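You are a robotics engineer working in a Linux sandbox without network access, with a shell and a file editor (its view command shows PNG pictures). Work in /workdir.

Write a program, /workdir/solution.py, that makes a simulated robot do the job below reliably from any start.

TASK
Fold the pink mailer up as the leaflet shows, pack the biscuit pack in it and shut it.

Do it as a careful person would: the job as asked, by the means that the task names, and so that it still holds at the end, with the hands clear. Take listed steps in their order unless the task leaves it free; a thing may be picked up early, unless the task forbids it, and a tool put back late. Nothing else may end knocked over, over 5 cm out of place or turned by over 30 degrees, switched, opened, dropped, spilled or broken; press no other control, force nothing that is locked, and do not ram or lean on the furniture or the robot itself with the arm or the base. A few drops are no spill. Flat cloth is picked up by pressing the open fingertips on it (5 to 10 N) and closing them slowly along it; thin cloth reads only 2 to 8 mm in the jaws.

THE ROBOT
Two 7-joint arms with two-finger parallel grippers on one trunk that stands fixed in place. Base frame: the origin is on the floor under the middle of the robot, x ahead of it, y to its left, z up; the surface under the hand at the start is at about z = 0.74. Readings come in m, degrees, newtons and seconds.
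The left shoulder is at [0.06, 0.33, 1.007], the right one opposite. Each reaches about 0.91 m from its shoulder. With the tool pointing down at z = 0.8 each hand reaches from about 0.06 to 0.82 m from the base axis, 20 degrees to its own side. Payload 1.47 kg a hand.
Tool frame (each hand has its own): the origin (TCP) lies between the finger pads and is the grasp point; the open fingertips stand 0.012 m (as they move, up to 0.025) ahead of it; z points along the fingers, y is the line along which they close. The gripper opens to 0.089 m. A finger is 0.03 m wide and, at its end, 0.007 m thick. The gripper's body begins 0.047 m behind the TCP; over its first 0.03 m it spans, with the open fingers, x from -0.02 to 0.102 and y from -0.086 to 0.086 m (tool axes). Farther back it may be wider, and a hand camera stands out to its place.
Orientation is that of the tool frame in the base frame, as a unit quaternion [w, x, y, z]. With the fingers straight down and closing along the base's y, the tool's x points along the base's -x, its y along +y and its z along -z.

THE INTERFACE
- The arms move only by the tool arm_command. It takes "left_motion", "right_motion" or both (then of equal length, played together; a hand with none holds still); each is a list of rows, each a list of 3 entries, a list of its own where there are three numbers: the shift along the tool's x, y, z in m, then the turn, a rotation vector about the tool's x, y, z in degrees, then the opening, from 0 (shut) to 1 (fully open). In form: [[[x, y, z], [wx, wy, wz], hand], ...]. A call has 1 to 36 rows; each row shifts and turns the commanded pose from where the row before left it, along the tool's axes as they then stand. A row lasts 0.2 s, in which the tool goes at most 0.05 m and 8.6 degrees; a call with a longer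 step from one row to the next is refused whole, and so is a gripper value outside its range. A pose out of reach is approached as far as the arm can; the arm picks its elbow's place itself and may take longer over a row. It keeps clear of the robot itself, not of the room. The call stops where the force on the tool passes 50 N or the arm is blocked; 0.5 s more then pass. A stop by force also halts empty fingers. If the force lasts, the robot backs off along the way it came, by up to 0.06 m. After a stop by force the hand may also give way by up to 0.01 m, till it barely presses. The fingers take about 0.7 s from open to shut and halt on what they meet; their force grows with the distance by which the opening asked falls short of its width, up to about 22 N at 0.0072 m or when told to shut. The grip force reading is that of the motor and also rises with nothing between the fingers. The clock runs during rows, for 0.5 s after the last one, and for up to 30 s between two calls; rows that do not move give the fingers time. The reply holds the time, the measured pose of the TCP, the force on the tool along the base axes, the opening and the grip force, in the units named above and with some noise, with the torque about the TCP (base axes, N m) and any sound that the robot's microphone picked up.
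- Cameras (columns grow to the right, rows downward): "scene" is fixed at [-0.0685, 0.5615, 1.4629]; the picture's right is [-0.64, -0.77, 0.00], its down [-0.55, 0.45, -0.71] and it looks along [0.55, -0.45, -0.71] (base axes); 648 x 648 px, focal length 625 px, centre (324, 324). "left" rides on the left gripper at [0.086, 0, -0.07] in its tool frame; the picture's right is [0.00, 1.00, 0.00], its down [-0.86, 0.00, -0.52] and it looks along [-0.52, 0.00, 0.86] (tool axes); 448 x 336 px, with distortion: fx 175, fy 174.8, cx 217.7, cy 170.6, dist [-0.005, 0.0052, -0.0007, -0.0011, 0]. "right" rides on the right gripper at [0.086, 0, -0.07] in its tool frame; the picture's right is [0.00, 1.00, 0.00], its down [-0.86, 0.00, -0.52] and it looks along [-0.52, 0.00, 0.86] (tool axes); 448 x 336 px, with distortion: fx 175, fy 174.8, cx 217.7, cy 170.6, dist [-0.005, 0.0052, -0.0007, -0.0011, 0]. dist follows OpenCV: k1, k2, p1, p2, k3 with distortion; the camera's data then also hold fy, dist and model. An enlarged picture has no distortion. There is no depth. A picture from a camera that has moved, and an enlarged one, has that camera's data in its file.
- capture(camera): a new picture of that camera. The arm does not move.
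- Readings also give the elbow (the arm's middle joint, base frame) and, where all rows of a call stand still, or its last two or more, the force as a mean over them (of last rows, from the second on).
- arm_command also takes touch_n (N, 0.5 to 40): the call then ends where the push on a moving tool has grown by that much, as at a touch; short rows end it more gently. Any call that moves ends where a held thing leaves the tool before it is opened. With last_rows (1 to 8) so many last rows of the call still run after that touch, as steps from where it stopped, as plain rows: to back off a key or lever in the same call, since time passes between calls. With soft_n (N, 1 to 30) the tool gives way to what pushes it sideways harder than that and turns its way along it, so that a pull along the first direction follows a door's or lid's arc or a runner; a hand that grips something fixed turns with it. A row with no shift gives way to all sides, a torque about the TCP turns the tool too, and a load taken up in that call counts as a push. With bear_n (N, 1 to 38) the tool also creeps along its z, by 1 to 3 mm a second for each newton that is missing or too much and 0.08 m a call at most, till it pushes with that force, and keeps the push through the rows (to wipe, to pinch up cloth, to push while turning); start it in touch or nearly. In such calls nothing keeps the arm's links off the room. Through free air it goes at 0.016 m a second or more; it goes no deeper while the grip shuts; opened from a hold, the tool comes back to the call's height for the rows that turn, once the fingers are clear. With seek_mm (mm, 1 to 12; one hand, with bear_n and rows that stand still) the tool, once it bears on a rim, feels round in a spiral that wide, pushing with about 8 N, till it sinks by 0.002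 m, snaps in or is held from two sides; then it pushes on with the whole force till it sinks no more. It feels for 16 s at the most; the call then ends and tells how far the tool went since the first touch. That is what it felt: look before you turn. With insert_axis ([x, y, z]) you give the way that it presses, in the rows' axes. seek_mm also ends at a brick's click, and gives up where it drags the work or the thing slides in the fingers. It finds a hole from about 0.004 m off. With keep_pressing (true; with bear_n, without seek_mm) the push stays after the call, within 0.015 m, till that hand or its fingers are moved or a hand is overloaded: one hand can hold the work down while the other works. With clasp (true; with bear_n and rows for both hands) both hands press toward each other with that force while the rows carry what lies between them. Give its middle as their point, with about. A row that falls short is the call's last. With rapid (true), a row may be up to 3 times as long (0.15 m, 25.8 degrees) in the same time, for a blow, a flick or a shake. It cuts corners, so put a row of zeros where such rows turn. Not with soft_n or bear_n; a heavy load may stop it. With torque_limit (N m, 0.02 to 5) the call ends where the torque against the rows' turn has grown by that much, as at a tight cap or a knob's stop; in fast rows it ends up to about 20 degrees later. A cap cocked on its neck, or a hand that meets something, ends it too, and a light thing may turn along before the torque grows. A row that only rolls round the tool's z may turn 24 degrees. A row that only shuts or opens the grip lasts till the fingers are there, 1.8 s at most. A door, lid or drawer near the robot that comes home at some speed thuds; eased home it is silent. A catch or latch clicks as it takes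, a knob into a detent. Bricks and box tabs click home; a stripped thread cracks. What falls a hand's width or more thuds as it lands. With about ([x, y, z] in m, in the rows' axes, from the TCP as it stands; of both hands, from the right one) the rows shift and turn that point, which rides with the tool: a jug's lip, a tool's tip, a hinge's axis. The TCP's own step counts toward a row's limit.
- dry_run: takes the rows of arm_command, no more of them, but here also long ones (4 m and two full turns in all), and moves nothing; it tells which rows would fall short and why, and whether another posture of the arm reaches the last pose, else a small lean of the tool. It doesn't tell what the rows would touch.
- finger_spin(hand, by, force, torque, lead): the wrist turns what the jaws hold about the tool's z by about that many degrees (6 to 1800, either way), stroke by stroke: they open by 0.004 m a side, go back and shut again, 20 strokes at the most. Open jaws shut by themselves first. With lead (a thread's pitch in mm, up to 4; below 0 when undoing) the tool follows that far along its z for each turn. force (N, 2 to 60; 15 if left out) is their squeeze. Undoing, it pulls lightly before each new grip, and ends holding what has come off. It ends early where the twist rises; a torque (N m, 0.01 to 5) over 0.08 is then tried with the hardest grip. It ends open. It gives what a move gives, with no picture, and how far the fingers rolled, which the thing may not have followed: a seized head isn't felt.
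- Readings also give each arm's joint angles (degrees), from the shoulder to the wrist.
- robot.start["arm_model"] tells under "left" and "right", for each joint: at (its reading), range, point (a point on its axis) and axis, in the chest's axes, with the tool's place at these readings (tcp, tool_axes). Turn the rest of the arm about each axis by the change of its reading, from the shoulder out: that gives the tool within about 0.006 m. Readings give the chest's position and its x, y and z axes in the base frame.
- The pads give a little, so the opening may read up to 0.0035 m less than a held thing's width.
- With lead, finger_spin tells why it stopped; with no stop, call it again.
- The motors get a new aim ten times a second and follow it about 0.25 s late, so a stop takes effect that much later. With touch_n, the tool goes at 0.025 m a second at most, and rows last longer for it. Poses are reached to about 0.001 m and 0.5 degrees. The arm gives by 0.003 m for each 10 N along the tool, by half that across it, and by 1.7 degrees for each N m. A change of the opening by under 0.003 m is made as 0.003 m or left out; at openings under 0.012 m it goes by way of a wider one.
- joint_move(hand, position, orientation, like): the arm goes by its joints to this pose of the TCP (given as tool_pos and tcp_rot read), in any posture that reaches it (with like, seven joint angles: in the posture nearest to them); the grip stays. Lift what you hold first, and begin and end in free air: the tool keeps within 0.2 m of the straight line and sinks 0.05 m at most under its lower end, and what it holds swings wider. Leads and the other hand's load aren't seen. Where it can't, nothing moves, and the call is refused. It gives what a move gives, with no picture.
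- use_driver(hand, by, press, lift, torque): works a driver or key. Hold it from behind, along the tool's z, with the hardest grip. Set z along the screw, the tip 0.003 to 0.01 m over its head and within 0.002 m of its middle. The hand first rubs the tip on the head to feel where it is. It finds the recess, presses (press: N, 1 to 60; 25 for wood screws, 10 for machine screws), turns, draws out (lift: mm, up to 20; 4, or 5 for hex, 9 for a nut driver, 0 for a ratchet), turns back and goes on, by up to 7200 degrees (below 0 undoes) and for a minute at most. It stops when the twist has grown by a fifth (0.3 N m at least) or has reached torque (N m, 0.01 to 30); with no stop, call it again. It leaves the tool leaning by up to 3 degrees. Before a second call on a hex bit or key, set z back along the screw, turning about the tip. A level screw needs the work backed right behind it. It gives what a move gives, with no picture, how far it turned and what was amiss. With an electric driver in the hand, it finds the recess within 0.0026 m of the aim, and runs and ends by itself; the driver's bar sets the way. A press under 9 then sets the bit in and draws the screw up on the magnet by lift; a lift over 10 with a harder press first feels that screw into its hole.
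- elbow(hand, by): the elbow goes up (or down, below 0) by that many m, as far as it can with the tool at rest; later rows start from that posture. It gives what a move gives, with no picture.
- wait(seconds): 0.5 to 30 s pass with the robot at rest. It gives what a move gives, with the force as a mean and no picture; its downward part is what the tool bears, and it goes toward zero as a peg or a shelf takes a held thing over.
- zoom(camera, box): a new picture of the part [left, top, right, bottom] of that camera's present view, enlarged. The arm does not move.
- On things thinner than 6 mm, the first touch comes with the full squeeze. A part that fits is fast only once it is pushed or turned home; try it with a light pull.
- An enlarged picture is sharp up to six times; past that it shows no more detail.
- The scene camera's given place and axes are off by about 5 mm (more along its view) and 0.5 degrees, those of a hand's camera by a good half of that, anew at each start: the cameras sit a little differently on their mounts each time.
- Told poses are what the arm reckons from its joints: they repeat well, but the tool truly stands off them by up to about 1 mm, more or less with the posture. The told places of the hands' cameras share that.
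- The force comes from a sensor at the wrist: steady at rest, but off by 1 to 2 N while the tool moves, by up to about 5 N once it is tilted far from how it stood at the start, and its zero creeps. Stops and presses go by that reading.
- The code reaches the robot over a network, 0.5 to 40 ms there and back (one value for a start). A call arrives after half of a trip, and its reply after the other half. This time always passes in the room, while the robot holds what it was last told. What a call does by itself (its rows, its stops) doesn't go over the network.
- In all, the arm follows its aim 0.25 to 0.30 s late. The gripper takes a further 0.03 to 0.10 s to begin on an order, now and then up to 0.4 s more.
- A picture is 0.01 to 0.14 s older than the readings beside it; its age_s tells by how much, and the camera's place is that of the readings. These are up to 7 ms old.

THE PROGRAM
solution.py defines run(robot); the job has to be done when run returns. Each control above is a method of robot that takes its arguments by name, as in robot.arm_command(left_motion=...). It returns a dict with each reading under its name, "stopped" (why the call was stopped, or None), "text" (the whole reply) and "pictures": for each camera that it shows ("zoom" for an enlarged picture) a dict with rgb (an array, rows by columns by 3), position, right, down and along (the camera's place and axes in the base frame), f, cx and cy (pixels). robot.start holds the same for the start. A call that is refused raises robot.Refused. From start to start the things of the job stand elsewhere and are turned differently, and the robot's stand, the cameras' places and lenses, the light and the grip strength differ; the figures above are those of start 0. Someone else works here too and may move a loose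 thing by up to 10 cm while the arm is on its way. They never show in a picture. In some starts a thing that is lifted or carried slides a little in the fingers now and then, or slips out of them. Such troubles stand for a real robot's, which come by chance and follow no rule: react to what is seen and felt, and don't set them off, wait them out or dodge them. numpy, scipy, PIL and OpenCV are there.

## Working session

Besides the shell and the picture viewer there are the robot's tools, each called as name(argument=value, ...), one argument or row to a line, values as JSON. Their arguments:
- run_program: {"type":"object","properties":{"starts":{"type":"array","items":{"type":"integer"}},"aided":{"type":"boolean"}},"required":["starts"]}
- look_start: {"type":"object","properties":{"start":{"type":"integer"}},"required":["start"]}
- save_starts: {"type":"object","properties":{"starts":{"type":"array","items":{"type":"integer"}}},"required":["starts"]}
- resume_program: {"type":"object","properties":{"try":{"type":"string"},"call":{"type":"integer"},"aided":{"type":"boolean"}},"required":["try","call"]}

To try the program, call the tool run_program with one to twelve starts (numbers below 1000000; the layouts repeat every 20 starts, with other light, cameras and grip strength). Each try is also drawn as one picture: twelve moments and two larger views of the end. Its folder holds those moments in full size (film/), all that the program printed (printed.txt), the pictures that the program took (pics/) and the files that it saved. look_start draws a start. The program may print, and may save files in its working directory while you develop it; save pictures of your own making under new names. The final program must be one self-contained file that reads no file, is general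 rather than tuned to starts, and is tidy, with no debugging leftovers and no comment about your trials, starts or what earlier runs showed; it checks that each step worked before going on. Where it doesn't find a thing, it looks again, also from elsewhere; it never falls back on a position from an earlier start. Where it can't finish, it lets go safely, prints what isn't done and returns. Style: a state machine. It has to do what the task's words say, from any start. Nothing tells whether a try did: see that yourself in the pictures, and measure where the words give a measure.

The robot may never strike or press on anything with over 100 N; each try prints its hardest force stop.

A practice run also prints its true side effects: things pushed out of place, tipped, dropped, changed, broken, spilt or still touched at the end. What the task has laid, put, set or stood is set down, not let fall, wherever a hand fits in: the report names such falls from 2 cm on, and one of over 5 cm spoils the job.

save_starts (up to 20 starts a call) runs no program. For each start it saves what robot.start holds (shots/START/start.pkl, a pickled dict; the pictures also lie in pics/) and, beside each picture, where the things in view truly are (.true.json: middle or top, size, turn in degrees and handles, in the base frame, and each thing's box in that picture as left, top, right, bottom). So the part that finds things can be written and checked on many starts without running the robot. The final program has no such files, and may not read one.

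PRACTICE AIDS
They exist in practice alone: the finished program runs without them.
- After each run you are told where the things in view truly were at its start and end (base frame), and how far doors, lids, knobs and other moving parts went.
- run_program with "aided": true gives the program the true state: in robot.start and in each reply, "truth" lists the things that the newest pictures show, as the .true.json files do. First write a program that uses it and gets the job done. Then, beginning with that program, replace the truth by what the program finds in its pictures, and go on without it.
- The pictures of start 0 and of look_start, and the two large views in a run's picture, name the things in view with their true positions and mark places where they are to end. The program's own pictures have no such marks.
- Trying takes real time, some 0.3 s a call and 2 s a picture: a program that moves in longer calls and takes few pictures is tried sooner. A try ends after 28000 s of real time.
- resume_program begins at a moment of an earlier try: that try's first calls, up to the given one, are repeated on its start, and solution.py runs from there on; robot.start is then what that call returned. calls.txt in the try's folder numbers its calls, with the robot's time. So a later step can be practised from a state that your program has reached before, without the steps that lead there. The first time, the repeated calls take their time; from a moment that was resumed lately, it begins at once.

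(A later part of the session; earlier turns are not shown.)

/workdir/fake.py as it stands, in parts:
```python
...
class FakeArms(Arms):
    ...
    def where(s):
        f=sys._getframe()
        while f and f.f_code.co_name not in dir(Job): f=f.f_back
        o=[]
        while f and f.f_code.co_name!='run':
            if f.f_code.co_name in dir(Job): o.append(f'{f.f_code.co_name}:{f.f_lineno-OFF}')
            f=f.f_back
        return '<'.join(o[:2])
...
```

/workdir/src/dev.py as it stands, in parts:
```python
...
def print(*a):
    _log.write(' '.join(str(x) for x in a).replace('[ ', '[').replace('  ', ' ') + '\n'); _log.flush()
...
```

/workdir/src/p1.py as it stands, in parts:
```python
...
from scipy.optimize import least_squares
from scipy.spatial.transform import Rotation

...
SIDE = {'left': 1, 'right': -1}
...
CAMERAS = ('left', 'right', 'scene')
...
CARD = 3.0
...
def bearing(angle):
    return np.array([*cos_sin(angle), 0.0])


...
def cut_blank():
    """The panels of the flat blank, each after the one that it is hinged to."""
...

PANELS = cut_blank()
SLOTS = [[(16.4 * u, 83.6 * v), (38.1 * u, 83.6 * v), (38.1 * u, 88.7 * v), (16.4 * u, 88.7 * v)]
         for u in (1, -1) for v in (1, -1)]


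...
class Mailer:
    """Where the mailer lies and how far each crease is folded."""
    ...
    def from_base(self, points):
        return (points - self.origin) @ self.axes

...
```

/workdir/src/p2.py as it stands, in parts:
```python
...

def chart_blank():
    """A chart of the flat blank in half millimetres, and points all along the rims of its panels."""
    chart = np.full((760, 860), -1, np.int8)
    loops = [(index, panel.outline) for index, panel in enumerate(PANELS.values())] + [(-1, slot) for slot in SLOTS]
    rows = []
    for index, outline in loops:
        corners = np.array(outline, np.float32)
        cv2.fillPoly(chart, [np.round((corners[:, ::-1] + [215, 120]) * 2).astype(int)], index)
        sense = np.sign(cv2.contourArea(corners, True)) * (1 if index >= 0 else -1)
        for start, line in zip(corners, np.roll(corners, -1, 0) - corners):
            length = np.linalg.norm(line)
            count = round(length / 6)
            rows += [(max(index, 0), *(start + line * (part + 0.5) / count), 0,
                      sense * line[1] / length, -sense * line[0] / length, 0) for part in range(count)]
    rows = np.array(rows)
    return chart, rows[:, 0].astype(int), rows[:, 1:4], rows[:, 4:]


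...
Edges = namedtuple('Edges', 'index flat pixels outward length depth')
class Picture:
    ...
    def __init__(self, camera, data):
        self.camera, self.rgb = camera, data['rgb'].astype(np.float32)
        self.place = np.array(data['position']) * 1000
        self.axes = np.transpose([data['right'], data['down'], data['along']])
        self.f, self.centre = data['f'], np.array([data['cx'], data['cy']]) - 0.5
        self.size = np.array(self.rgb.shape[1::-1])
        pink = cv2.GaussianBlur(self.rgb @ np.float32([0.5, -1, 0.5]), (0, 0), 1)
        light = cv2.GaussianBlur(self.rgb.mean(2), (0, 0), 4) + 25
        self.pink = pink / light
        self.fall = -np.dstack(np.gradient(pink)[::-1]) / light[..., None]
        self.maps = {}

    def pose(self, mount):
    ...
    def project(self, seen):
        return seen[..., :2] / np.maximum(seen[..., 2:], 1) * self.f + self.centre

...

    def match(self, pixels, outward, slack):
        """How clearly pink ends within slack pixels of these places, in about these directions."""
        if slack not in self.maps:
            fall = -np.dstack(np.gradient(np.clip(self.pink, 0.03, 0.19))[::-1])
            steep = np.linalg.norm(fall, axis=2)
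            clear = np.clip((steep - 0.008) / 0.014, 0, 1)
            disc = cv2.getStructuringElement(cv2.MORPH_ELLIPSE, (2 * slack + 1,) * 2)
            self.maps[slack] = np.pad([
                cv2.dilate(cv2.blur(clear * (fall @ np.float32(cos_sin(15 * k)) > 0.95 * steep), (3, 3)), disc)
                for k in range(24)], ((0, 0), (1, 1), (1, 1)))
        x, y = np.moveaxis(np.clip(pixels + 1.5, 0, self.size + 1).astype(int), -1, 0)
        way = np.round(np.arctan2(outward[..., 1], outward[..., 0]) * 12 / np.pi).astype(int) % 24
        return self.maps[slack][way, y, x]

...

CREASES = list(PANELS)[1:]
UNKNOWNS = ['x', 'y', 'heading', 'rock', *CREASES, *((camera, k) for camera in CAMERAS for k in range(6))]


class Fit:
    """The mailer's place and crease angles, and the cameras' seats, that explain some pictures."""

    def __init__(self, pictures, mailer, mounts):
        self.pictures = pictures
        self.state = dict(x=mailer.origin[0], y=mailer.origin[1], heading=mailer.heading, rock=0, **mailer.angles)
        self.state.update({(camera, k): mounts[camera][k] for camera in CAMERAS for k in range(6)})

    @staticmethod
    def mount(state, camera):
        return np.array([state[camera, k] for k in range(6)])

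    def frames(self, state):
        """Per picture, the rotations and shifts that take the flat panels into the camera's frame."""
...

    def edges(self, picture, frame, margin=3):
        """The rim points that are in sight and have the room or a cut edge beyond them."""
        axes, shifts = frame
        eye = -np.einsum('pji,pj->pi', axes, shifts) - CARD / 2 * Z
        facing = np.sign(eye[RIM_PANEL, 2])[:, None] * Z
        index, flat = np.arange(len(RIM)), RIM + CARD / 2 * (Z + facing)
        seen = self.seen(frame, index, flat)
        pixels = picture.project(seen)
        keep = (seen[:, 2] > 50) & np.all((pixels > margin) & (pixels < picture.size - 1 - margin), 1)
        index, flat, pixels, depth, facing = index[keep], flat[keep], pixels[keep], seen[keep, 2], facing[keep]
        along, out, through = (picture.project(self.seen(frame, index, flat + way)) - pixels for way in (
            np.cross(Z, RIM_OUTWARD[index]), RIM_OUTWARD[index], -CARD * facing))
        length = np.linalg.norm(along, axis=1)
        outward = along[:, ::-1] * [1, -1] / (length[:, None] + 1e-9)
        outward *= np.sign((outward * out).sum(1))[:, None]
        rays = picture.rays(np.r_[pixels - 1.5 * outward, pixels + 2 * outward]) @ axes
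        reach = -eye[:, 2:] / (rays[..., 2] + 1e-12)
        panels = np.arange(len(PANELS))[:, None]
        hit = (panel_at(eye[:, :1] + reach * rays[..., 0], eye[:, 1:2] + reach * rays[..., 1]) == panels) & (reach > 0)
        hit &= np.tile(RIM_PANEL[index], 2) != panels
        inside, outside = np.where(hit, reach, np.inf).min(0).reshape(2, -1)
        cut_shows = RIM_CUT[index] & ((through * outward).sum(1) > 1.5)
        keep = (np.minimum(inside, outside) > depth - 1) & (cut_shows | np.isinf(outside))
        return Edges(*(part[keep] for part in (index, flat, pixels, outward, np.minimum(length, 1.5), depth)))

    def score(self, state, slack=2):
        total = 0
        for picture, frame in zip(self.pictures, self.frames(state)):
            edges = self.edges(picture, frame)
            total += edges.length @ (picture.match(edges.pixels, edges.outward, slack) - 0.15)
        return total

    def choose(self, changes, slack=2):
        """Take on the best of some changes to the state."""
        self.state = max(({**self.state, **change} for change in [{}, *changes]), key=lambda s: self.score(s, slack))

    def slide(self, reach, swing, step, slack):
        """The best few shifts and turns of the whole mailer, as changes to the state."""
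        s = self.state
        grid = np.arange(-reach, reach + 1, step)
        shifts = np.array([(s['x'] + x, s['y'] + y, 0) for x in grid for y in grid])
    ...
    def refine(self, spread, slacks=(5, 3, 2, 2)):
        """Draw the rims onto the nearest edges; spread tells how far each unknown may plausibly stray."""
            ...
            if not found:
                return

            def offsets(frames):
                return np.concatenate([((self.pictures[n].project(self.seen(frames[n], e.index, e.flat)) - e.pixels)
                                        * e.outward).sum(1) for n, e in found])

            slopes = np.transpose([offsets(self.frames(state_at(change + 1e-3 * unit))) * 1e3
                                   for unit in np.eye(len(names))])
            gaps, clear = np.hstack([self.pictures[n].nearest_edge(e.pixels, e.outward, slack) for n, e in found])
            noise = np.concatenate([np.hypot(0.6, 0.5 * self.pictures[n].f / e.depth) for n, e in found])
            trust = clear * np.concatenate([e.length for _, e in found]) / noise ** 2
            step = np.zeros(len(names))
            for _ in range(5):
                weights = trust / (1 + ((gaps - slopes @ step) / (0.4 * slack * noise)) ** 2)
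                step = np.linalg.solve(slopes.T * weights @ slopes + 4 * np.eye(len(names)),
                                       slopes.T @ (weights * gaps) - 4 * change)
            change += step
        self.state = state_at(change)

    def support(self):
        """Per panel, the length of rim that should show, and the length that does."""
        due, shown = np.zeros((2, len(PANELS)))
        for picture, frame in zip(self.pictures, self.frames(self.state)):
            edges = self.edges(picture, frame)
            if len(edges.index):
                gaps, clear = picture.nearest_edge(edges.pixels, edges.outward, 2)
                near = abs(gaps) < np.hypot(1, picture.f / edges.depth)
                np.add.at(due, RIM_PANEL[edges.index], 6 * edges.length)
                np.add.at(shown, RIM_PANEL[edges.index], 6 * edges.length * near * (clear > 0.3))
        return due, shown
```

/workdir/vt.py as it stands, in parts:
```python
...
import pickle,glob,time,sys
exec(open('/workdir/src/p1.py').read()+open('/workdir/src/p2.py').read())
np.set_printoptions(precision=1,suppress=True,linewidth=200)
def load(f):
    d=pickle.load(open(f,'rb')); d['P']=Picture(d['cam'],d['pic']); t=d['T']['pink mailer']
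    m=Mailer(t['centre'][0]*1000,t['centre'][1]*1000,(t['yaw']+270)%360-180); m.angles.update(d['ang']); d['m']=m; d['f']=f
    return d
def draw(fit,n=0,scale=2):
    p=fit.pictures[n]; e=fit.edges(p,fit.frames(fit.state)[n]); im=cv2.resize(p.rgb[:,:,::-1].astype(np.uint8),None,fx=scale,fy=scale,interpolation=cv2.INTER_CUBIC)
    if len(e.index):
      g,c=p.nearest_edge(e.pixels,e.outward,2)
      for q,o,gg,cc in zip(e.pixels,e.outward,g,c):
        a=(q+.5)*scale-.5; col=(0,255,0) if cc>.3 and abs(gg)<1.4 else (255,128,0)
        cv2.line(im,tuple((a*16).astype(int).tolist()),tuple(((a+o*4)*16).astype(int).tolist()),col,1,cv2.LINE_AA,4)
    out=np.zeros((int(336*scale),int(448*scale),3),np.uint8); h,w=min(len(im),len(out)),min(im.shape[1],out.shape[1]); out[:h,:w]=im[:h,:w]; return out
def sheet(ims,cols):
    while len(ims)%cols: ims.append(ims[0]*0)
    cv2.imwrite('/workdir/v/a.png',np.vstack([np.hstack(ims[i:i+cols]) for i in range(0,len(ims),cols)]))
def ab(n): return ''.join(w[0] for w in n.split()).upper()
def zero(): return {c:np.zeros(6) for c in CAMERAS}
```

```bash
cd /workdir && export OMP_NUM_THREADS=1 && cat >> src/p2.py <<'E'


# ---------------------------------------------------------------- the eyes

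SWEEPS = {'front': (-4, 125, 3), 'back': (-3, 120, 1.5), 'lid': (-50, 97, 1.5), 'tuck': (-12, 125, 3),
          'ear': (-36, 130, 4), 'wing': (-16, 130, 4), 'outer': (-2, 97, 2), 'top': (0, 100, 3), 'inner': (0, 110, 4)}


def spread(place, creases, seat):
    """How far the mailer's place, the creases and the cameras' seats may stray in a fit."""
    spreads = dict(x=place, y=place, heading=place / 3, rock=0.2)
    spreads.update({crease: 8 if crease in creases else 1 for crease in CREASES})
    spreads.update({(camera, k): seat if k < 3 else seat / 7 for camera in CAMERAS for k in range(6)})
    return spreads


def solve(fit, creases):
    fit.choose(fit.slide(12, 5, 3, 2))
    fit.refine(spread(4, (), 0.4), (4, 3))
    for _ in range(2):
        for crease in sorted(creases, key=CREASES.index):
            fit.choose({crease: angle} for angle in np.arange(*SWEEPS[crease.split()[-1]]))
        fit.refine(spread(4, creases, 0.4), (4, 3, 2))
E
cat >> vt.py <<'E'
def calibrated(r):
    D=[load(f) for f in sorted(glob.glob(r+'/v*.pkl'))]
    fit=Fit([d['P'] for d in D[:4]],D[0]['m'],zero())
    sp=dict(x=10,y=10,heading=3); sp.update({(c,k):4 if k<3 else .5 for c in SIDE for k in range(6)})
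    fit.refine(sp,(8,6,4,3,2,2)); G=[]
    for d in D[4:]:
        if d['tag'] is None: continue
        if G and G[-1][0]['tag']==d['tag']: G[-1].append(d)
        else: G.append([d])
    return {c:fit.mount(fit.state,c) for c in CAMERAS},G
def belief(d):
    o,h,a=d['belief']; m=Mailer(o[0],o[1],h); m.angles.update(a); return m
def report(fit,g,creases):
    d=g[-1]; m=d['m']; s=fit.state; due,sh=fit.support(); N=list(PANELS)
    e=np.r_[m.from_base(np.array([s['x'],s['y'],740]))[:2],s['heading']-m.heading]
    bad=np.hypot(*e[:2])>2.2 or abs(e[2])>1.2 or any(abs(s[c]-m.angles[c])>4 for c in creases)
    return bad,'%s %-9s %s %.2f %s | %s'%(d['f'][-12:-4],d['state'][0][:9],e,sh.sum()/due.sum(),' '.join('%s=%.0f%+.1f(%.0f/%.0f)'%(ab(c),m.angles[c],s[c]-m.angles[c],sh[N.index(c)],due[N.index(c)]) for c in creases),' '.join('%s%+.0f'%(ab(c),s[c]-m.angles[c]) for c in CREASES if c not in creases and abs(s[c]-m.angles[c])>3))
E
cat > /tmp/a.py <<'E'
exec(open('/workdir/vt.py').read())
mounts,G=calibrated('runs/051_start33')
for g in G:
    t=time.time(); fit=Fit([d['P'] for d in g],belief(g[0]),mounts); solve(fit,g[0]['tag'][1]); print(*report(fit,g,g[0]['tag'][1]),'%.1fs'%(time.time()-t))
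E
python /tmp/a.py
```

```text
False t33/v021 crease_ba [ 0.7 -0.5  0.4] 0.71 F=-0+0.3(270/364) B=0-0.1(9/14) |  0.5s
False t33/v035 crease_ba [-0.5  0.1  0.5] 0.74 B=19-0.2(9/49) |  0.4s
False t33/v038 crease_fr [-0.6  0.1  0.5] 0.74 F=1+0.2(296/381) B=19-0.1(0/49) |  0.5s
False t33/v051 crease_fr [-0.1  0.3  1. ] 0.67 F=19+0.6(338/381) B=19-0.2(6/49) |  0.5s
False t33/v059 fold_fron [ 0.4 -0.3  0.9] 0.70 F=85-0.3(608/664) B=19-0.6(6/30) |  0.6s
False t33/v074 fold_back [1.2 1.  1.1] 0.78 F=85+0.7(96/113) B=89-1.3(17/17) L=1+1.9(12/39) | RBE+4 0.6s
False t33/v082 carry     [1.  1.7 1. ] 0.75 B=86-0.1(3/17) L=1+0.1(13/27) |  0.5s
False t33/v083 fold_ear  [0.9 1.7 1. ] 0.74 B=86-0.3(3/16) L=1+0.2(13/26) LBE=-19-0.4(75/75) |  0.6s
False t33/v090 fold_ear  [1.2 1.2 0.8] 0.74 B=79-0.3(3/14) L=1+0.2(18/22) LBE=94+1.0(72/81) |  0.6s
True t33/v091 fold_ear  [1.1 1.1 0.8] 0.77 F=90-5.9(120/150) L=1-0.0(17/22) LFE=-10+9.3(30/53) |  0.5s
True t33/v098 fold_ear  [0.8 1.2 0.8] 0.77 F=90-5.8(127/162) L=1-0.1(17/22) LFE=93+0.2(51/61) |  0.5s
False t33/v105 fold_ear  [-1.2 -0.8  0.6] 0.79 B=79-0.3(10/18) L=1+0.3(23/30) RBE=-19-0.3(87/87) |  0.6s
False t33/v112 fold_ear  [-1.  -0.1  0.6] 0.78 B=79-0.2(8/19) L=1+0.0(22/29) RBE=94+0.9(77/97) |  0.6s
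False t33/v113 fold_ear  [-0.8 -0.3  0.6] 0.77 F=90+0.2(297/396) L=1-0.1(22/29) RFE=-10+0.6(98/114) |  0.5s
False t33/v120 fold_ear  [-0.9  0.1  0.5] 0.78 F=90+0.2(309/406) L=1-0.2(15/30) RFE=93+1.0(53/57) |  0.5s
False t33/v121 square_ba [-0.7  0.2  0.5] 0.78 B=79+0.1(5/19) L=1-0.1(23/30) |  0.5s
False t33/v125 square_ba [-1.  -0.1  0.6] 0.77 B=88-0.1(8/19) L=1+0.1(6/36) |  0.5s
False t33/v126 raise_sid [-0.9  0.1  0.6] 0.76 B=88+0.1(5/20) L=1-0.1(6/38) |  0.5s
False t33/v137 raise_sid [-0.4  0.2  0.6] 0.74 RO=45-0.3(71/78) RT=23-0.1(0/3) RI=2+1.0(165/165) |  0.4s
True t33/v147 roll_side [-0.4  0.1  0.6] 0.62 L=1-0.3(9/37) RO=90-11.3(107/143) RT=80-81.2(98/119) RI=99-98.6(100/271) | RFE+4 RBE+5 0.6s
False t33/v154 raise_sid [1.1 0.8 0.6] 0.87 B=88-0.5(3/7) L=1+0.2(13/27) |  0.5s
False t33/v164 raise_sid [0.8 0.2 0.6] 0.81 LO=45+0.1(52/59) LT=22-0.1(0/2) LI=3+0.4(125/137) |  0.4s
True t33/v175 roll_side [1.6 1.  0.6] 0.73 L=-0+0.5(14/30) LO=90-18.0(9/13) LT=81-71.8(0/101) LI=98+5.5(92/118) | LFE+3 LBE+4 0.6s
False t33/v184 fold_wing [0.6 0.2 0.6] 0.82 L=-0-0.0(14/30) LW=94-0.2(139/144) |  0.4s
False t33/v199 fold_wing [-0.8  0.1  0.6] 0.68 L=-1-0.9(0/40) RW=94-0.1(165/168) |  0.4s
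False t33/v200 fold_tuck [-1.  -0.1  0.7] 0.69 L=-1-1.0(0/40) T=1+0.4(219/228) |  0.4s
False t33/v207 fold_tuck [0.2 1.  0.6] 0.71 L=-25-1.0(16/32) T=55+1.3(263/263) |  0.4s
True t33/v219 pack      [3.2 0.8 0.7] 0.90 L=-25-0.2(11/17) T=55+1.6(171/177) |  0.4s
False t33/v226 pack      [-0.2  1.2  0.8] 0.81 L=-26-1.2(16/31) T=55+1.3(253/262) |  0.4s
False t33/v228 shut      [ 1.6 -0.2  1. ] 0.85 L=-26-0.1(13/26) T=55+1.8(196/203) |  0.4s
False t33/v229 shut      [-0.1  1.1  0.8] 0.80 L=-26-0.9(16/30) T=55+1.2(252/260) |  0.4s
True t33/v243 shut      [-1.   1.1  0.8] 0.87 L=91-10.4(253/307) T=88+4.5(200/220) |  0.4s
True t33/v245 shut      [-0.2  0.7  0.7] 0.84 L=91-9.6(475/582) T=88+4.1(378/415) |  0.7s
```

```bash
cd /workdir && export OMP_NUM_THREADS=1 && cat > /tmp/a.py <<'E'
exec(open('/workdir/vt.py').read())
mounts,G=calibrated('runs/051_start33'); ims=[]
for g in G:
    if g[-1]['f'][-7:-4] in ('091','147','175','243'):
        fit=Fit([d['P'] for d in g],belief(g[0]),mounts); solve(fit,g[0]['tag'][1]); ims.append(draw(fit,0,1.9)); a=fit.score(fit.state)
        fit.state.update(g[0]['m'].angles); ims.append(draw(fit,0,1.9)); print(a,fit.score(fit.state))
sheet(ims[:4],2); os.system('cp v/a.png v/b.png'); sheet(ims[4:],2)
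E
python /tmp/a.py
```

```text
137.48758944527188 147.64930588814983
188.4825662586659 166.3871898158331
134.24378870928678 123.89055171767289
189.01341319567436 156.20193262162752
```

View /workdir/v/b.png

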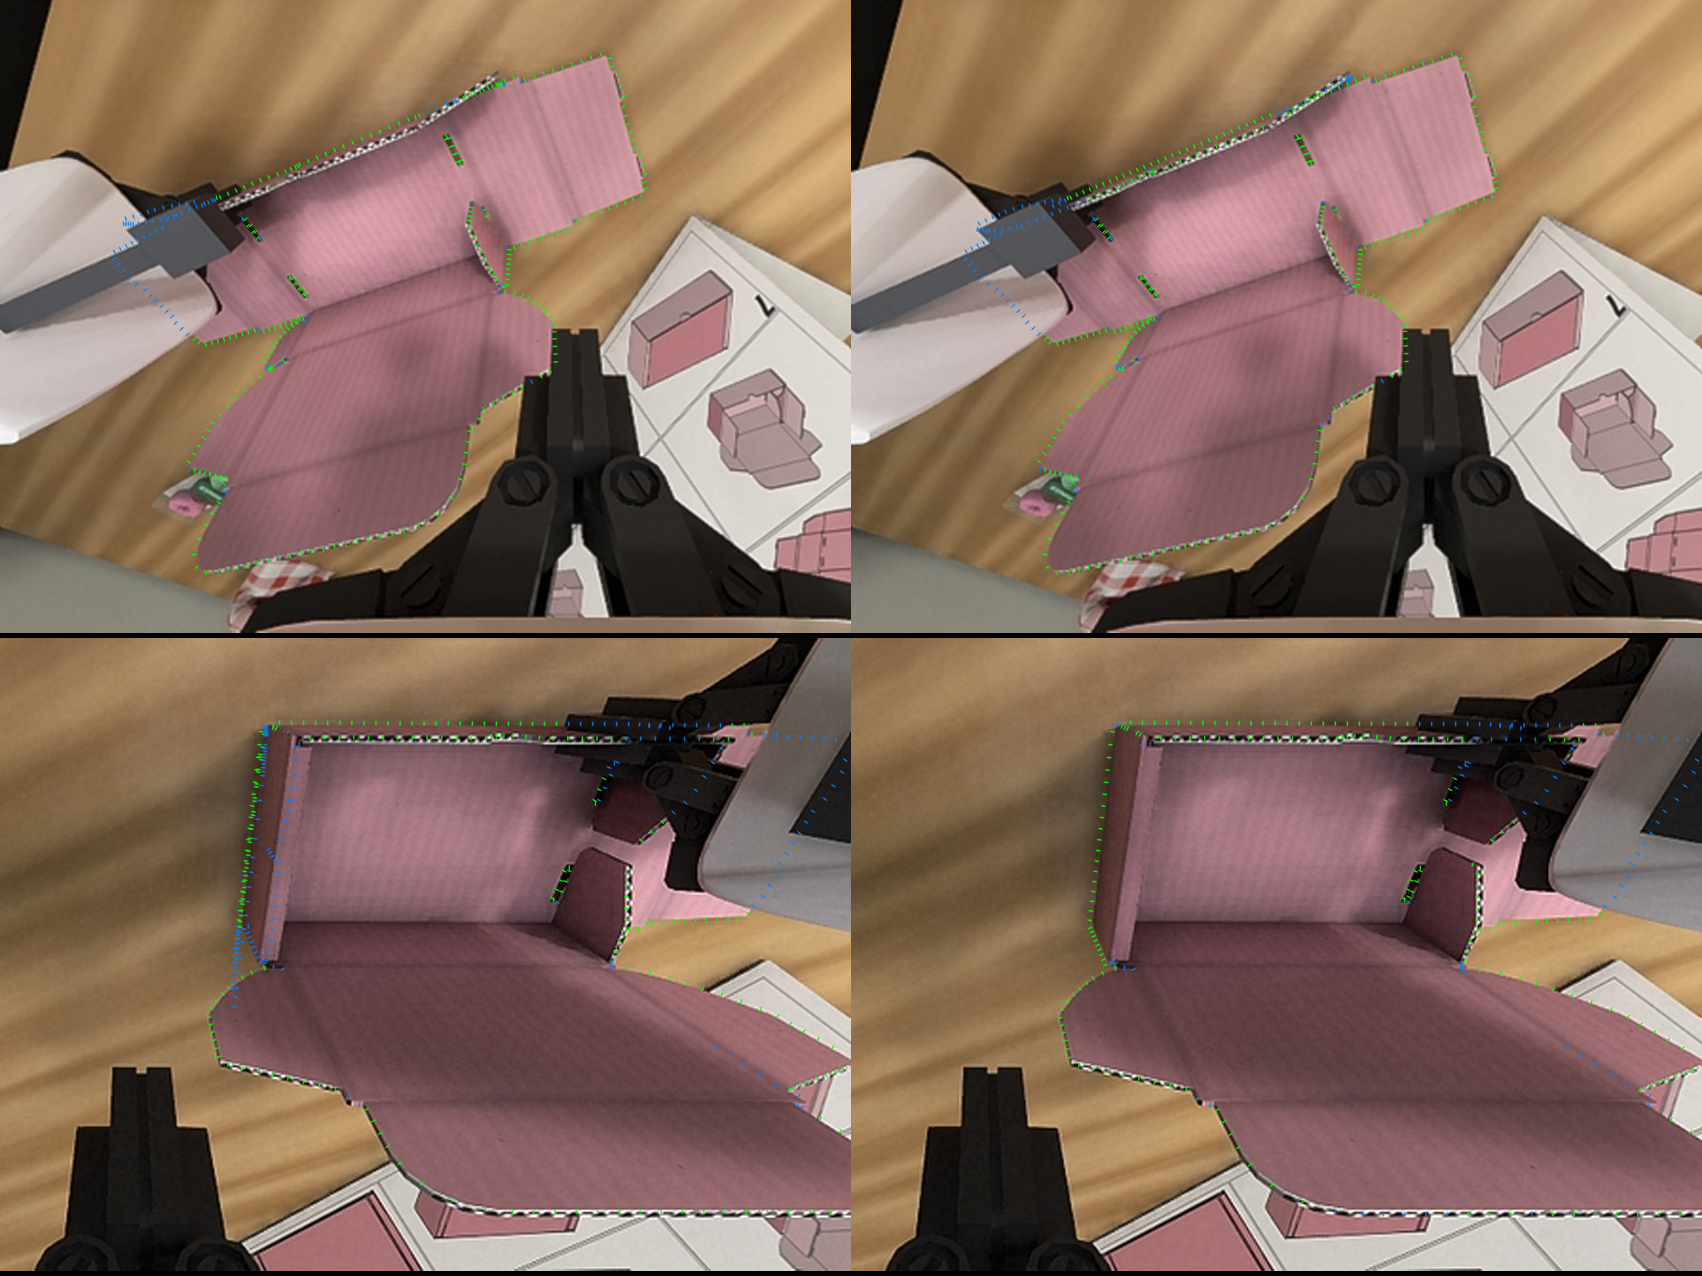

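View /workdir/v/a.png

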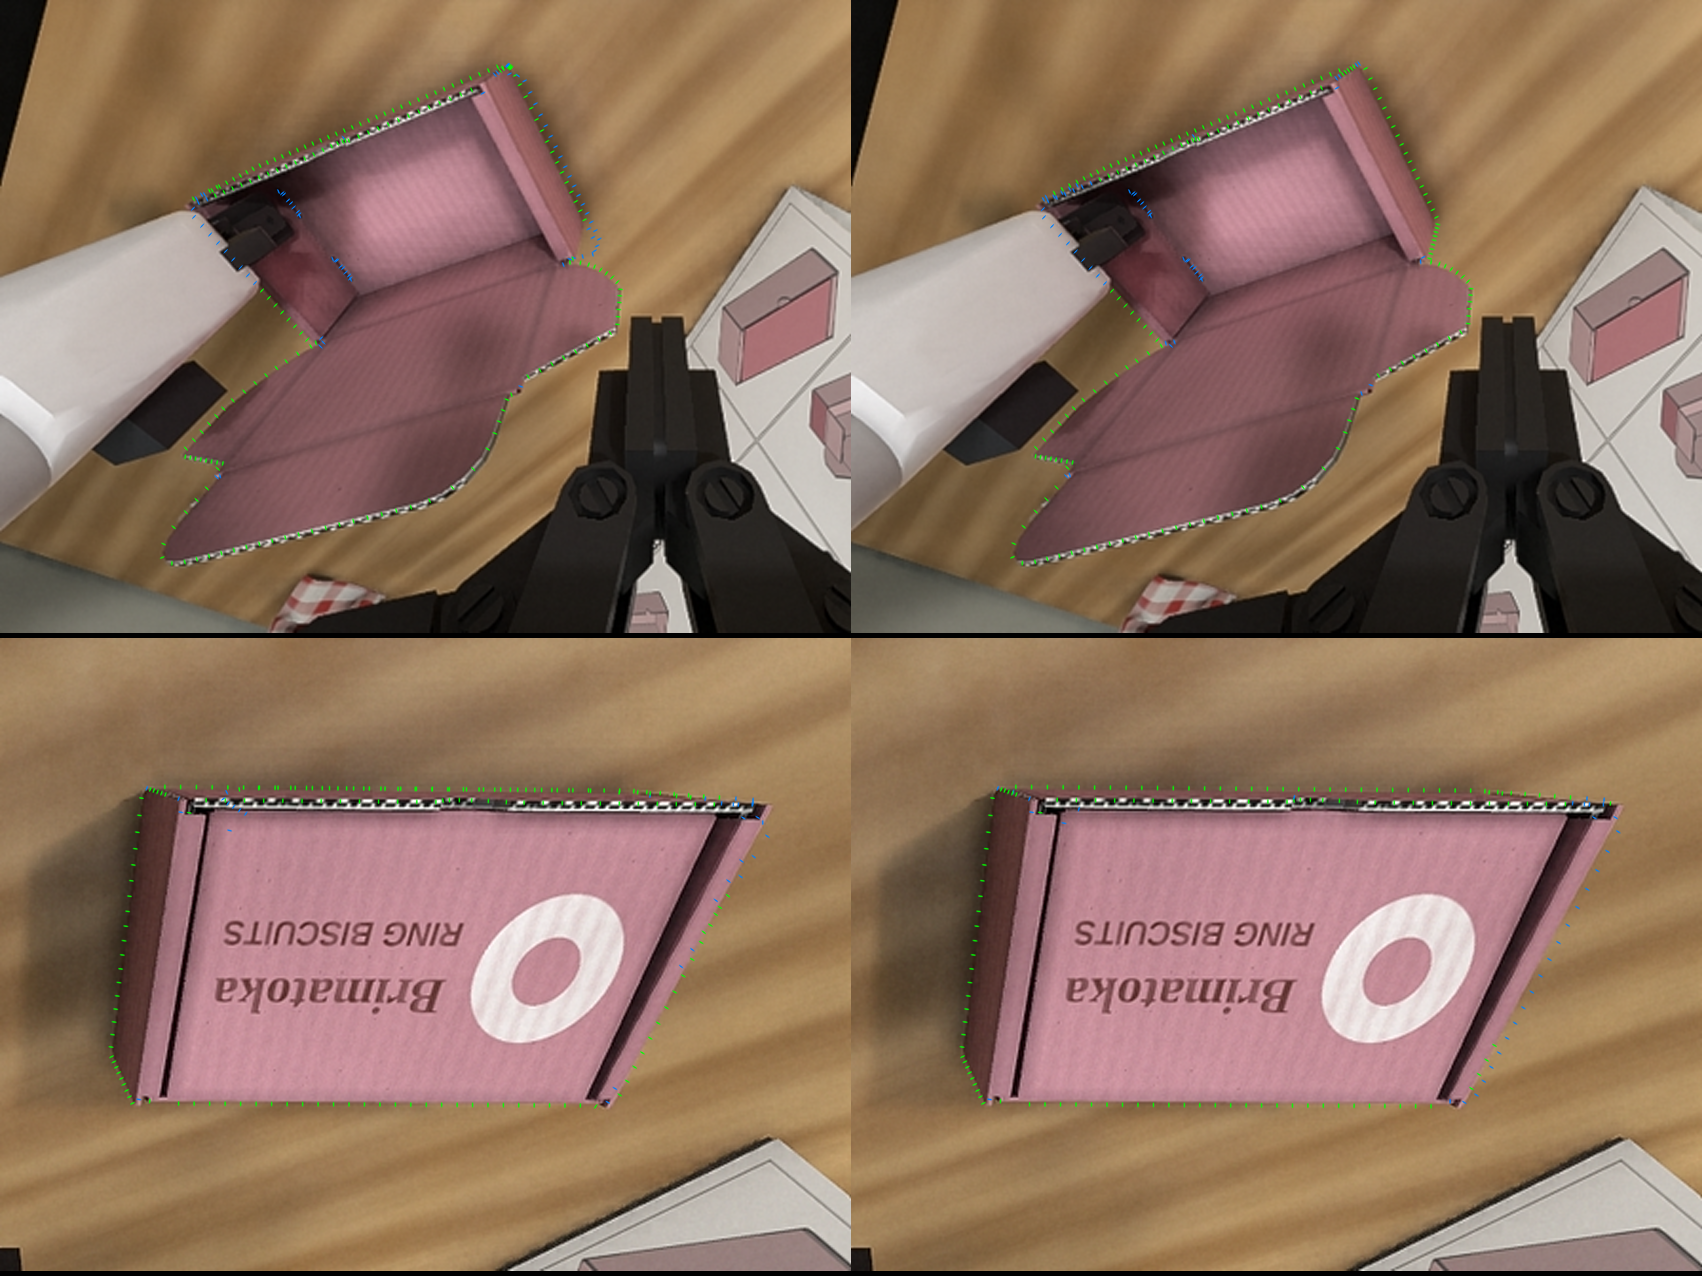

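```bash
cd /workdir && export OMP_NUM_THREADS=1 && cat > /tmp/a.py <<'E'
exec(open('/workdir/vt.py').read())
ims=[]
for r in sorted(glob.glob('runs/051_*')):
    mounts,G=calibrated(r); g=G[-1]
    fit=Fit([d['P'] for d in g],g[-1]['m'],mounts); fit.refine(spread(2,(),.4)); o=[]
    for p,(axes,shifts) in zip(fit.pictures,fit.frames(fit.state)):
        k=list(PANELS).index('lid'); U,V=np.meshgrid(np.arange(100,215,.25),np.arange(-95,95,.25),indexing='ij')
        px=p.project(np.dstack([U,V,0*U])@axes[k].T+shifts[k]).astype(np.float32)
        im=cv2.remap(p.rgb,px,None,cv2.INTER_LINEAR); pk=cv2.remap(p.rgb.min(2),px,None,cv2.INTER_LINEAR)
        th=(np.median(pk)+np.percentile(pk,97))/2
        n,lab,st,ce=cv2.connectedComponentsWithStats((pk>th).astype(np.uint8)); i=1+np.argmax(st[1:,4])
        cs,_=cv2.findContours((lab==i).astype(np.uint8),cv2.RETR_CCOMP,cv2.CHAIN_APPROX_NONE); cs=sorted(cs,key=len)[::-1][:2]
        o.append([np.r_[np.array(e[0])[::-1]/4+[100,-95],np.array(e[1])/8] for e in map(cv2.fitEllipse,cs)])
    ims.append(im[:,:,::-1].astype(np.uint8)); print(r,*o,g[-1]['m'].angles['lid'])
sheet([cv2.resize(i,None,fx=.6,fy=.6) for i in ims],3)
E
python /tmp/a.py; grep -n "shut\|look" runs/051_start44/log.txt | tail -12
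```

```text
runs/051_start26 [array([156.7,  47.3,  25.2,  26.2]), array([156.7,  47.3,  11.4,  12.2])] [array([156.6,  45.2,  25.4,  26.3]), array([156.7,  45.2,  11.5,  12.2])] 91.4
runs/051_start33 [array([156.4,  47.3,  25.3,  26.2]), array([156.5,  47.4,  11.5,  12.2])] [array([156.9,  45.5,  25.3,  26.3]), array([156.9,  45.5,  11.5,  12.3])] 91.4
runs/051_start39 [array([156.7,  47.2,  25.2,  26.2]), array([156.7,  47.2,  11.5,  12.3])] [array([156.6,  45.5,  25.3,  26.3]), array([156.6,  45.5,  11.5,  12.2])] 91.4
runs/051_start44 [array([156.6,  47.1,  25.4,  26.3]), array([156.7,  47.2,  11.4,  12.1])] [array([156.6,  45.5,  25.3,  26.2]), array([156.7,  45.5,  11.5,  12.2])] 91.5
runs/051_start52 [array([156.7,  47.3,  25.3,  26.2]), array([156.7,  47.4,  11.4,  12.2])] [array([157. ,  45.4,  25.4,  26.4]), array([157. ,  45.5,  11.4,  12.1])] 91.5
runs/051_start67 [array([156.9,  47.4,  25.3,  26.3]), array([156.9,  47.4,  11.3,  12.1])] [array([156.5,  44.9,  25.5,  26.4]), array([156.5,  44.9,  11.3,  12.1])] 91.4
136: look 225 411 208 -24 t0 
137:== shut call 225 t=457
139: look 227 411 208 -24 t0 
141: look 229 411 208 -24 t0 
148: look 243 406 213 -25 t0 B=91 L=48
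149: look 245 406 213 -25 t0 
150:== shut call 245 t=491
151: look 246 406 213 -25 t0 
152: look 247 406 213 -25 t0 
157: look 261 402 215 -25 t0 L=92 T=88
158: look 263 402 215 -25 t0 
159:The mailer is folded, packed and shut.
```

View /workdir/v/a.png

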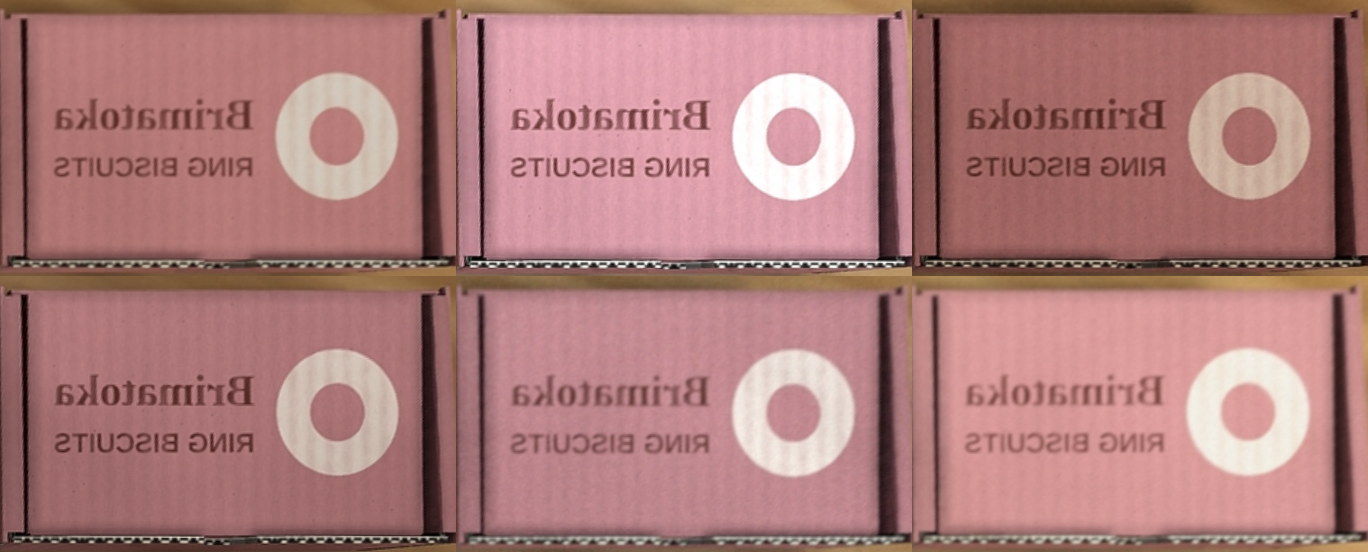

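```bash
cd /workdir && export OMP_NUM_THREADS=1 && python - <<'E'
s=open('src/p2.py').read()
a=s.index('def chart_blank'); b=s.index('Edges = ')
s=s[:a]+'''def rim_points(panel, outline, sense=1):
    """Points every 6 mm along an outline, with the directions that lead away from the pink."""
    corners = np.array(outline, np.float32)
    sense *= np.sign(cv2.contourArea(corners, True))
    for start, line in zip(corners, np.roll(corners, -1, 0) - corners):
        length = np.linalg.norm(line)
        count = round(length / 6)
        for part in range(count):
            yield (NAMES.index(panel), *(start + line * (part + 0.5) / count), 0,
                   sense * line[1] / length, -sense * line[0] / length, 0)


def chart_blank():
    """Which panel each spot of the flat blank belongs to, in half millimetres."""
    chart = np.full((760, 860), -1, np.int8)
    for index, outline in [*enumerate(panel.outline for panel in PANELS.values()), *((-1, slot) for slot in SLOTS)]:
        cv2.fillPoly(chart, [np.round((np.array(outline)[:, ::-1] + [215, 120]) * 2).astype(int)], index)
    return chart


def panel_at(u, v):
    return CHART[np.clip(2 * u + 240.5, 0, 759).astype(int), np.clip(2 * v + 430.5, 0, 859).astype(int)]


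CHART = chart_blank()
CARD_RIMS = [*(row for name, panel in PANELS.items() for row in rim_points(name, panel.outline)),
             *(row for slot in SLOTS for row in rim_points('base', slot, -1))]
PRINT_RIMS = [row for radius, sense in ((25.9, -1), (11.9, 1)) for row in rim_points(
    'lid', [(156.6, 46.3) + radius * bearing(a)[:2] for a in np.linspace(0, 360, round(radius), False)], sense)]
RIM_PANEL, RIM, RIM_OUTWARD = np.split(np.array(CARD_RIMS + PRINT_RIMS), [1, 4], 1)
RIM_PANEL = RIM_PANEL.ravel().astype(int)
RIM_PRINTED = np.arange(len(RIM)) >= len(CARD_RIMS)
RIM_CUT = panel_at(*(RIM + RIM_OUTWARD).T[:2]) < 0
'''+s[b:]
a=s.index('    def edges('); b=s.index('    def choose')
s=s[:a]+'''    def edges(self, picture, frame, margin=3):
        """The rim points in sight at which pink should end: at the room, a cut edge or the print."""
        axes, shifts = frame
        eye = -np.einsum('pji,pj->pi', axes, shifts) - CARD / 2 * Z
        facing = np.sign(eye[RIM_PANEL, 2])[:, None] * Z
        index, flat = np.arange(len(RIM)), RIM + CARD / 2 * (Z + facing)
        seen = self.seen(frame, index, flat)
        pixels = picture.project(seen)
        keep = ((seen[:, 2] > 50) & np.all((pixels > margin) & (pixels < picture.size - 1 - margin), 1)
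                & ~(RIM_PRINTED & (facing[:, 2] > 0)))
        index, flat, pixels, depth, facing = index[keep], flat[keep], pixels[keep], seen[keep, 2], facing[keep]
        along, out, through = (picture.project(self.seen(frame, index, flat + way)) - pixels for way in (
            np.cross(Z, RIM_OUTWARD[index]), RIM_OUTWARD[index], -CARD * facing))
        length = 6 * np.linalg.norm(along, axis=1)
        outward = along[:, ::-1] * [6, -6] / (length[:, None] + 1e-9)
        outward *= np.sign((outward * out).sum(1))[:, None]
        cut = RIM_CUT[index] & ((through * outward).sum(1) > 1.8)
        near = Edges(index, flat, pixels, outward, np.minimum(length, 9), depth)
        far = near._replace(flat=flat - CARD * facing, pixels=pixels + through, outward=-outward)
        edges = Edges(*(np.r_[a, b[cut]] for a, b in zip(near, far)))

        def first_hit(pixels):
            rays = picture.rays(pixels) @ axes
            reach, panels = -eye[:, 2:] / (rays[..., 2] + 1e-12), np.arange(len(PANELS))[:, None]
            hit = panel_at(eye[:, :1] + reach * rays[..., 0], eye[:, 1:2] + reach * rays[..., 1]) == panels
            return np.where(hit & (reach > 0) & (RIM_PANEL[edges.index] != panels), reach, np.inf).min(0)

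        inside, outside = first_hit(edges.pixels - 2 * edges.outward), first_hit(edges.pixels + 2 * edges.outward)
        count = len(index)
        keep = (np.minimum(inside, outside) > edges.depth - 1) & np.r_[
            cut | RIM_PRINTED[index] | np.isinf(outside[:count]), np.isfinite(inside[count:])]
        edges = Edges(*(part[keep] for part in edges))
        crowd = np.maximum(0, 1 - cdist(edges.pixels, edges.pixels) / 9) * (edges.outward @ edges.outward.T > 0.8)
        return edges._replace(length=edges.length / np.maximum(1, crowd @ edges.length / 9))

    def score(self, state, slack=2):
        """The length of rim that the pictures confirm, less some for rim that they refute."""
        total = 0
        for picture, frame in zip(self.pictures, self.frames(state)):
            edges = self.edges(picture, frame)
            match = picture.match(edges.pixels, edges.outward, slack)
            total += edges.length @ (match - np.maximum(0, 0.6 - match) * picture.in_the_open(edges.pixels))
        return total

'''+s[b:]
s=s.replace('''        self.maps = {}
''','''        colour = cv2.GaussianBlur(self.rgb[..., 0] - self.rgb[..., 1:].min(2), (0, 0), 2) / light
        self.coloured = np.clip((colour - 0.12) / 0.12, 0.2, 1)
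        self.maps = {}
''')
s=s.replace('''    def match(self''','''    def in_the_open(self, pixels):
        """Near 1 on card or wood, low where the black and white robot may be in the way."""
        return self.coloured[tuple(np.round(pixels).astype(int).T[::-1])]

    def match(self''')
s=s.replace("6 * edges.length","edges.length").replace("trust = clear * np.concatenate([e.length for _, e in found]) / noise ** 2","trust = clear * np.concatenate([e.length for _, e in found]) / 24 / noise ** 2").replace("4 * np.eye(len(names))","np.eye(len(names))").replace("- 4 * change)","- change)")
s=s.replace("CREASES = list(PANELS)[1:]\n","")
s=s[:s.index("UNKNOWNS")]+s[s.index("class Fit"):]
open('src/p2.py','w').write(s)
s=open('src/p1.py').read()
s=s.replace("from scipy.spatial.transform","from scipy.spatial.distance import cdist\nfrom scipy.spatial.transform").replace("PANELS = cut_blank()\n","PANELS = cut_blank()\nNAMES = list(PANELS)\nCREASES = NAMES[1:]\n")
open('src/p1.py','w').write(s)
E
cat > /tmp/a.py <<'E'
exec(open('/workdir/vt.py').read())
for r in sys.argv[1:]:
  mounts,G=calibrated(r); E=[]
  for g in G:
    t=time.time(); fit=Fit([d['P'] for d in g],belief(g[0]),mounts); solve(fit,g[0]['tag'][1]); bad,o=report(fit,g,g[0]['tag'][1])
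    if bad: print(o,'%.1fs'%(time.time()-t))
    m=g[-1]['m']; s=fit.state; E.append((''.join(d['cam'][0] for d in g),*m.from_base(np.array([s['x'],s['y'],740]))[:2],s['heading']-m.heading))
  print(r,[(c,np.mean([e[1:] for e in E if e[0]==c],0)) for c in ('l','r','lr')])
E
python /tmp/a.py runs/051_start{26,33,39} > /tmp/o1 & python /tmp/a.py runs/051_start{44,52,67} > /tmp/o2; wait; cat /tmp/o1 /tmp/o2
```

```text
t26/v133 fold_ear  [0.2 0.1 0. ] 0.73 F=90+1.5(284/350) L=1+0.2(17/22) LFE=-13+4.8(21/97) |  0.8s
t26/v140 fold_ear  [0.1 0.2 0. ] 0.76 F=90+1.7(293/357) L=1+0.1(17/22) LFE=92+4.2(67/85) |  0.8s
t26/v189 roll_side [ 0.  -0.8 -0.1] 0.70 L=1-0.2(15/35) RO=90+0.7(126/145) RT=80-50.4(0/5) RI=99-86.7(0/0) | RFE+3 RBE+4 0.8s
runs/051_start26 [('l', array([0.2, 0.2, 0.1])), ('r', array([ 0.1, -0.4, -0.1])), ('lr', array([ 0. ,  0.4, -0.1]))]
t33/v147 roll_side [-0.3  0.7  0.6] 0.66 L=1-0.5(9/31) RO=90+0.6(125/145) RT=80-53.5(0/5) RI=99-86.6(0/102) | RFE+4 RBE+5 0.9s
t33/v175 roll_side [1.6 0.4 0.7] 0.82 L=-0+0.4(13/28) LO=90+2.9(120/149) LT=81-23.7(0/0) LI=98-0.5(0/1) | LFE+3 LBE+4 0.7s
t33/v219 pack      [3.1 0.9 0.8] 0.89 L=-25-0.2(11/22) T=55+1.5(167/173) |  0.5s
t33/v243 shut      [-0.9  1.1  0.7] 0.93 L=91+1.3(524/524) T=88-5.1(89/96) |  0.5s
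t33/v245 shut      [0.1 0.6 0.7] 0.91 L=91+1.5(996/996) T=88-5.4(157/170) |  1.0s
runs/051_start33 [('l', array([1.2, 0.8, 0.8])), ('r', array([-0.6,  0.3,  0.6])), ('lr', array([0. , 0. , 0.6]))]
t39/v145 roll_side [ 0.4 -0.1 -0.3] 0.71 L=1-0.5(16/35) RO=90+1.7(134/147) RT=81-53.8(0/5) RI=98-86.1(0/32) | RFE+3 RBE+4 0.9s
t39/v173 roll_side [ 0.6  0.2 -0.2] 0.83 L=0+0.4(6/28) LO=90+1.8(129/147) LT=81-41.5(0/5) LI=98-0.4(0/0) | LFE+4 0.8s
t39/v241 shut      [ 0.7  0.4 -0.1] 0.94 L=91+1.2(529/529) T=88-5.1(93/100) |  0.6s
runs/051_start39 [('l', array([ 0.1,  0.4, -0.2])), ('r', array([ 0.7, -0.1, -0.2])), ('lr', array([ 0.2, -0.6, -0.3]))]
t44/v089 fold_ear  [-0.4  0.8  0.1] 0.70 F=90+1.1(260/336) L=1+0.2(17/21) LFE=-11+4.9(19/100) |  0.8s
t44/v146 roll_side [ 0.4 -1.1 -0.2] 0.70 L=1-0.1(7/35) RO=90+0.8(124/143) RT=80-53.5(0/5) RI=99-70.6(0/0) | RFE+4 RBE+4 0.8s
t44/v261 shut      [ 0.6  0.3 -0.2] 0.93 L=92+1.1(518/518) T=88-5.0(88/91) |  0.5s
runs/051_start44 [('l', array([-0.4, -0.2, -0. ])), ('r', array([ 0.4, -0.2, -0.3])), ('lr', array([-0. , -0.5, -0.3]))]Traceback (most recent call last):
  File "/tmp/a.py", line 5, in <module>
    t=time.time(); fit=Fit([d['P'] for d in g],belief(g[0]),mounts); solve(fit,g[0]['tag'][1]); bad,o=report(fit,g,g[0]['tag'][1])
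                                                                     ~~~~~^^^^^^^^^^^^^^^^^^^^
  File "<string>", line 426, in solve
  File "<string>", line 339, in choose
  File "<string>", line 339, in <lambda>
  File "<string>", line 334, in score
  File "<string>", line 232, in in_the_open
IndexError: index 333 is out of bounds for axis 0 with size 333
```

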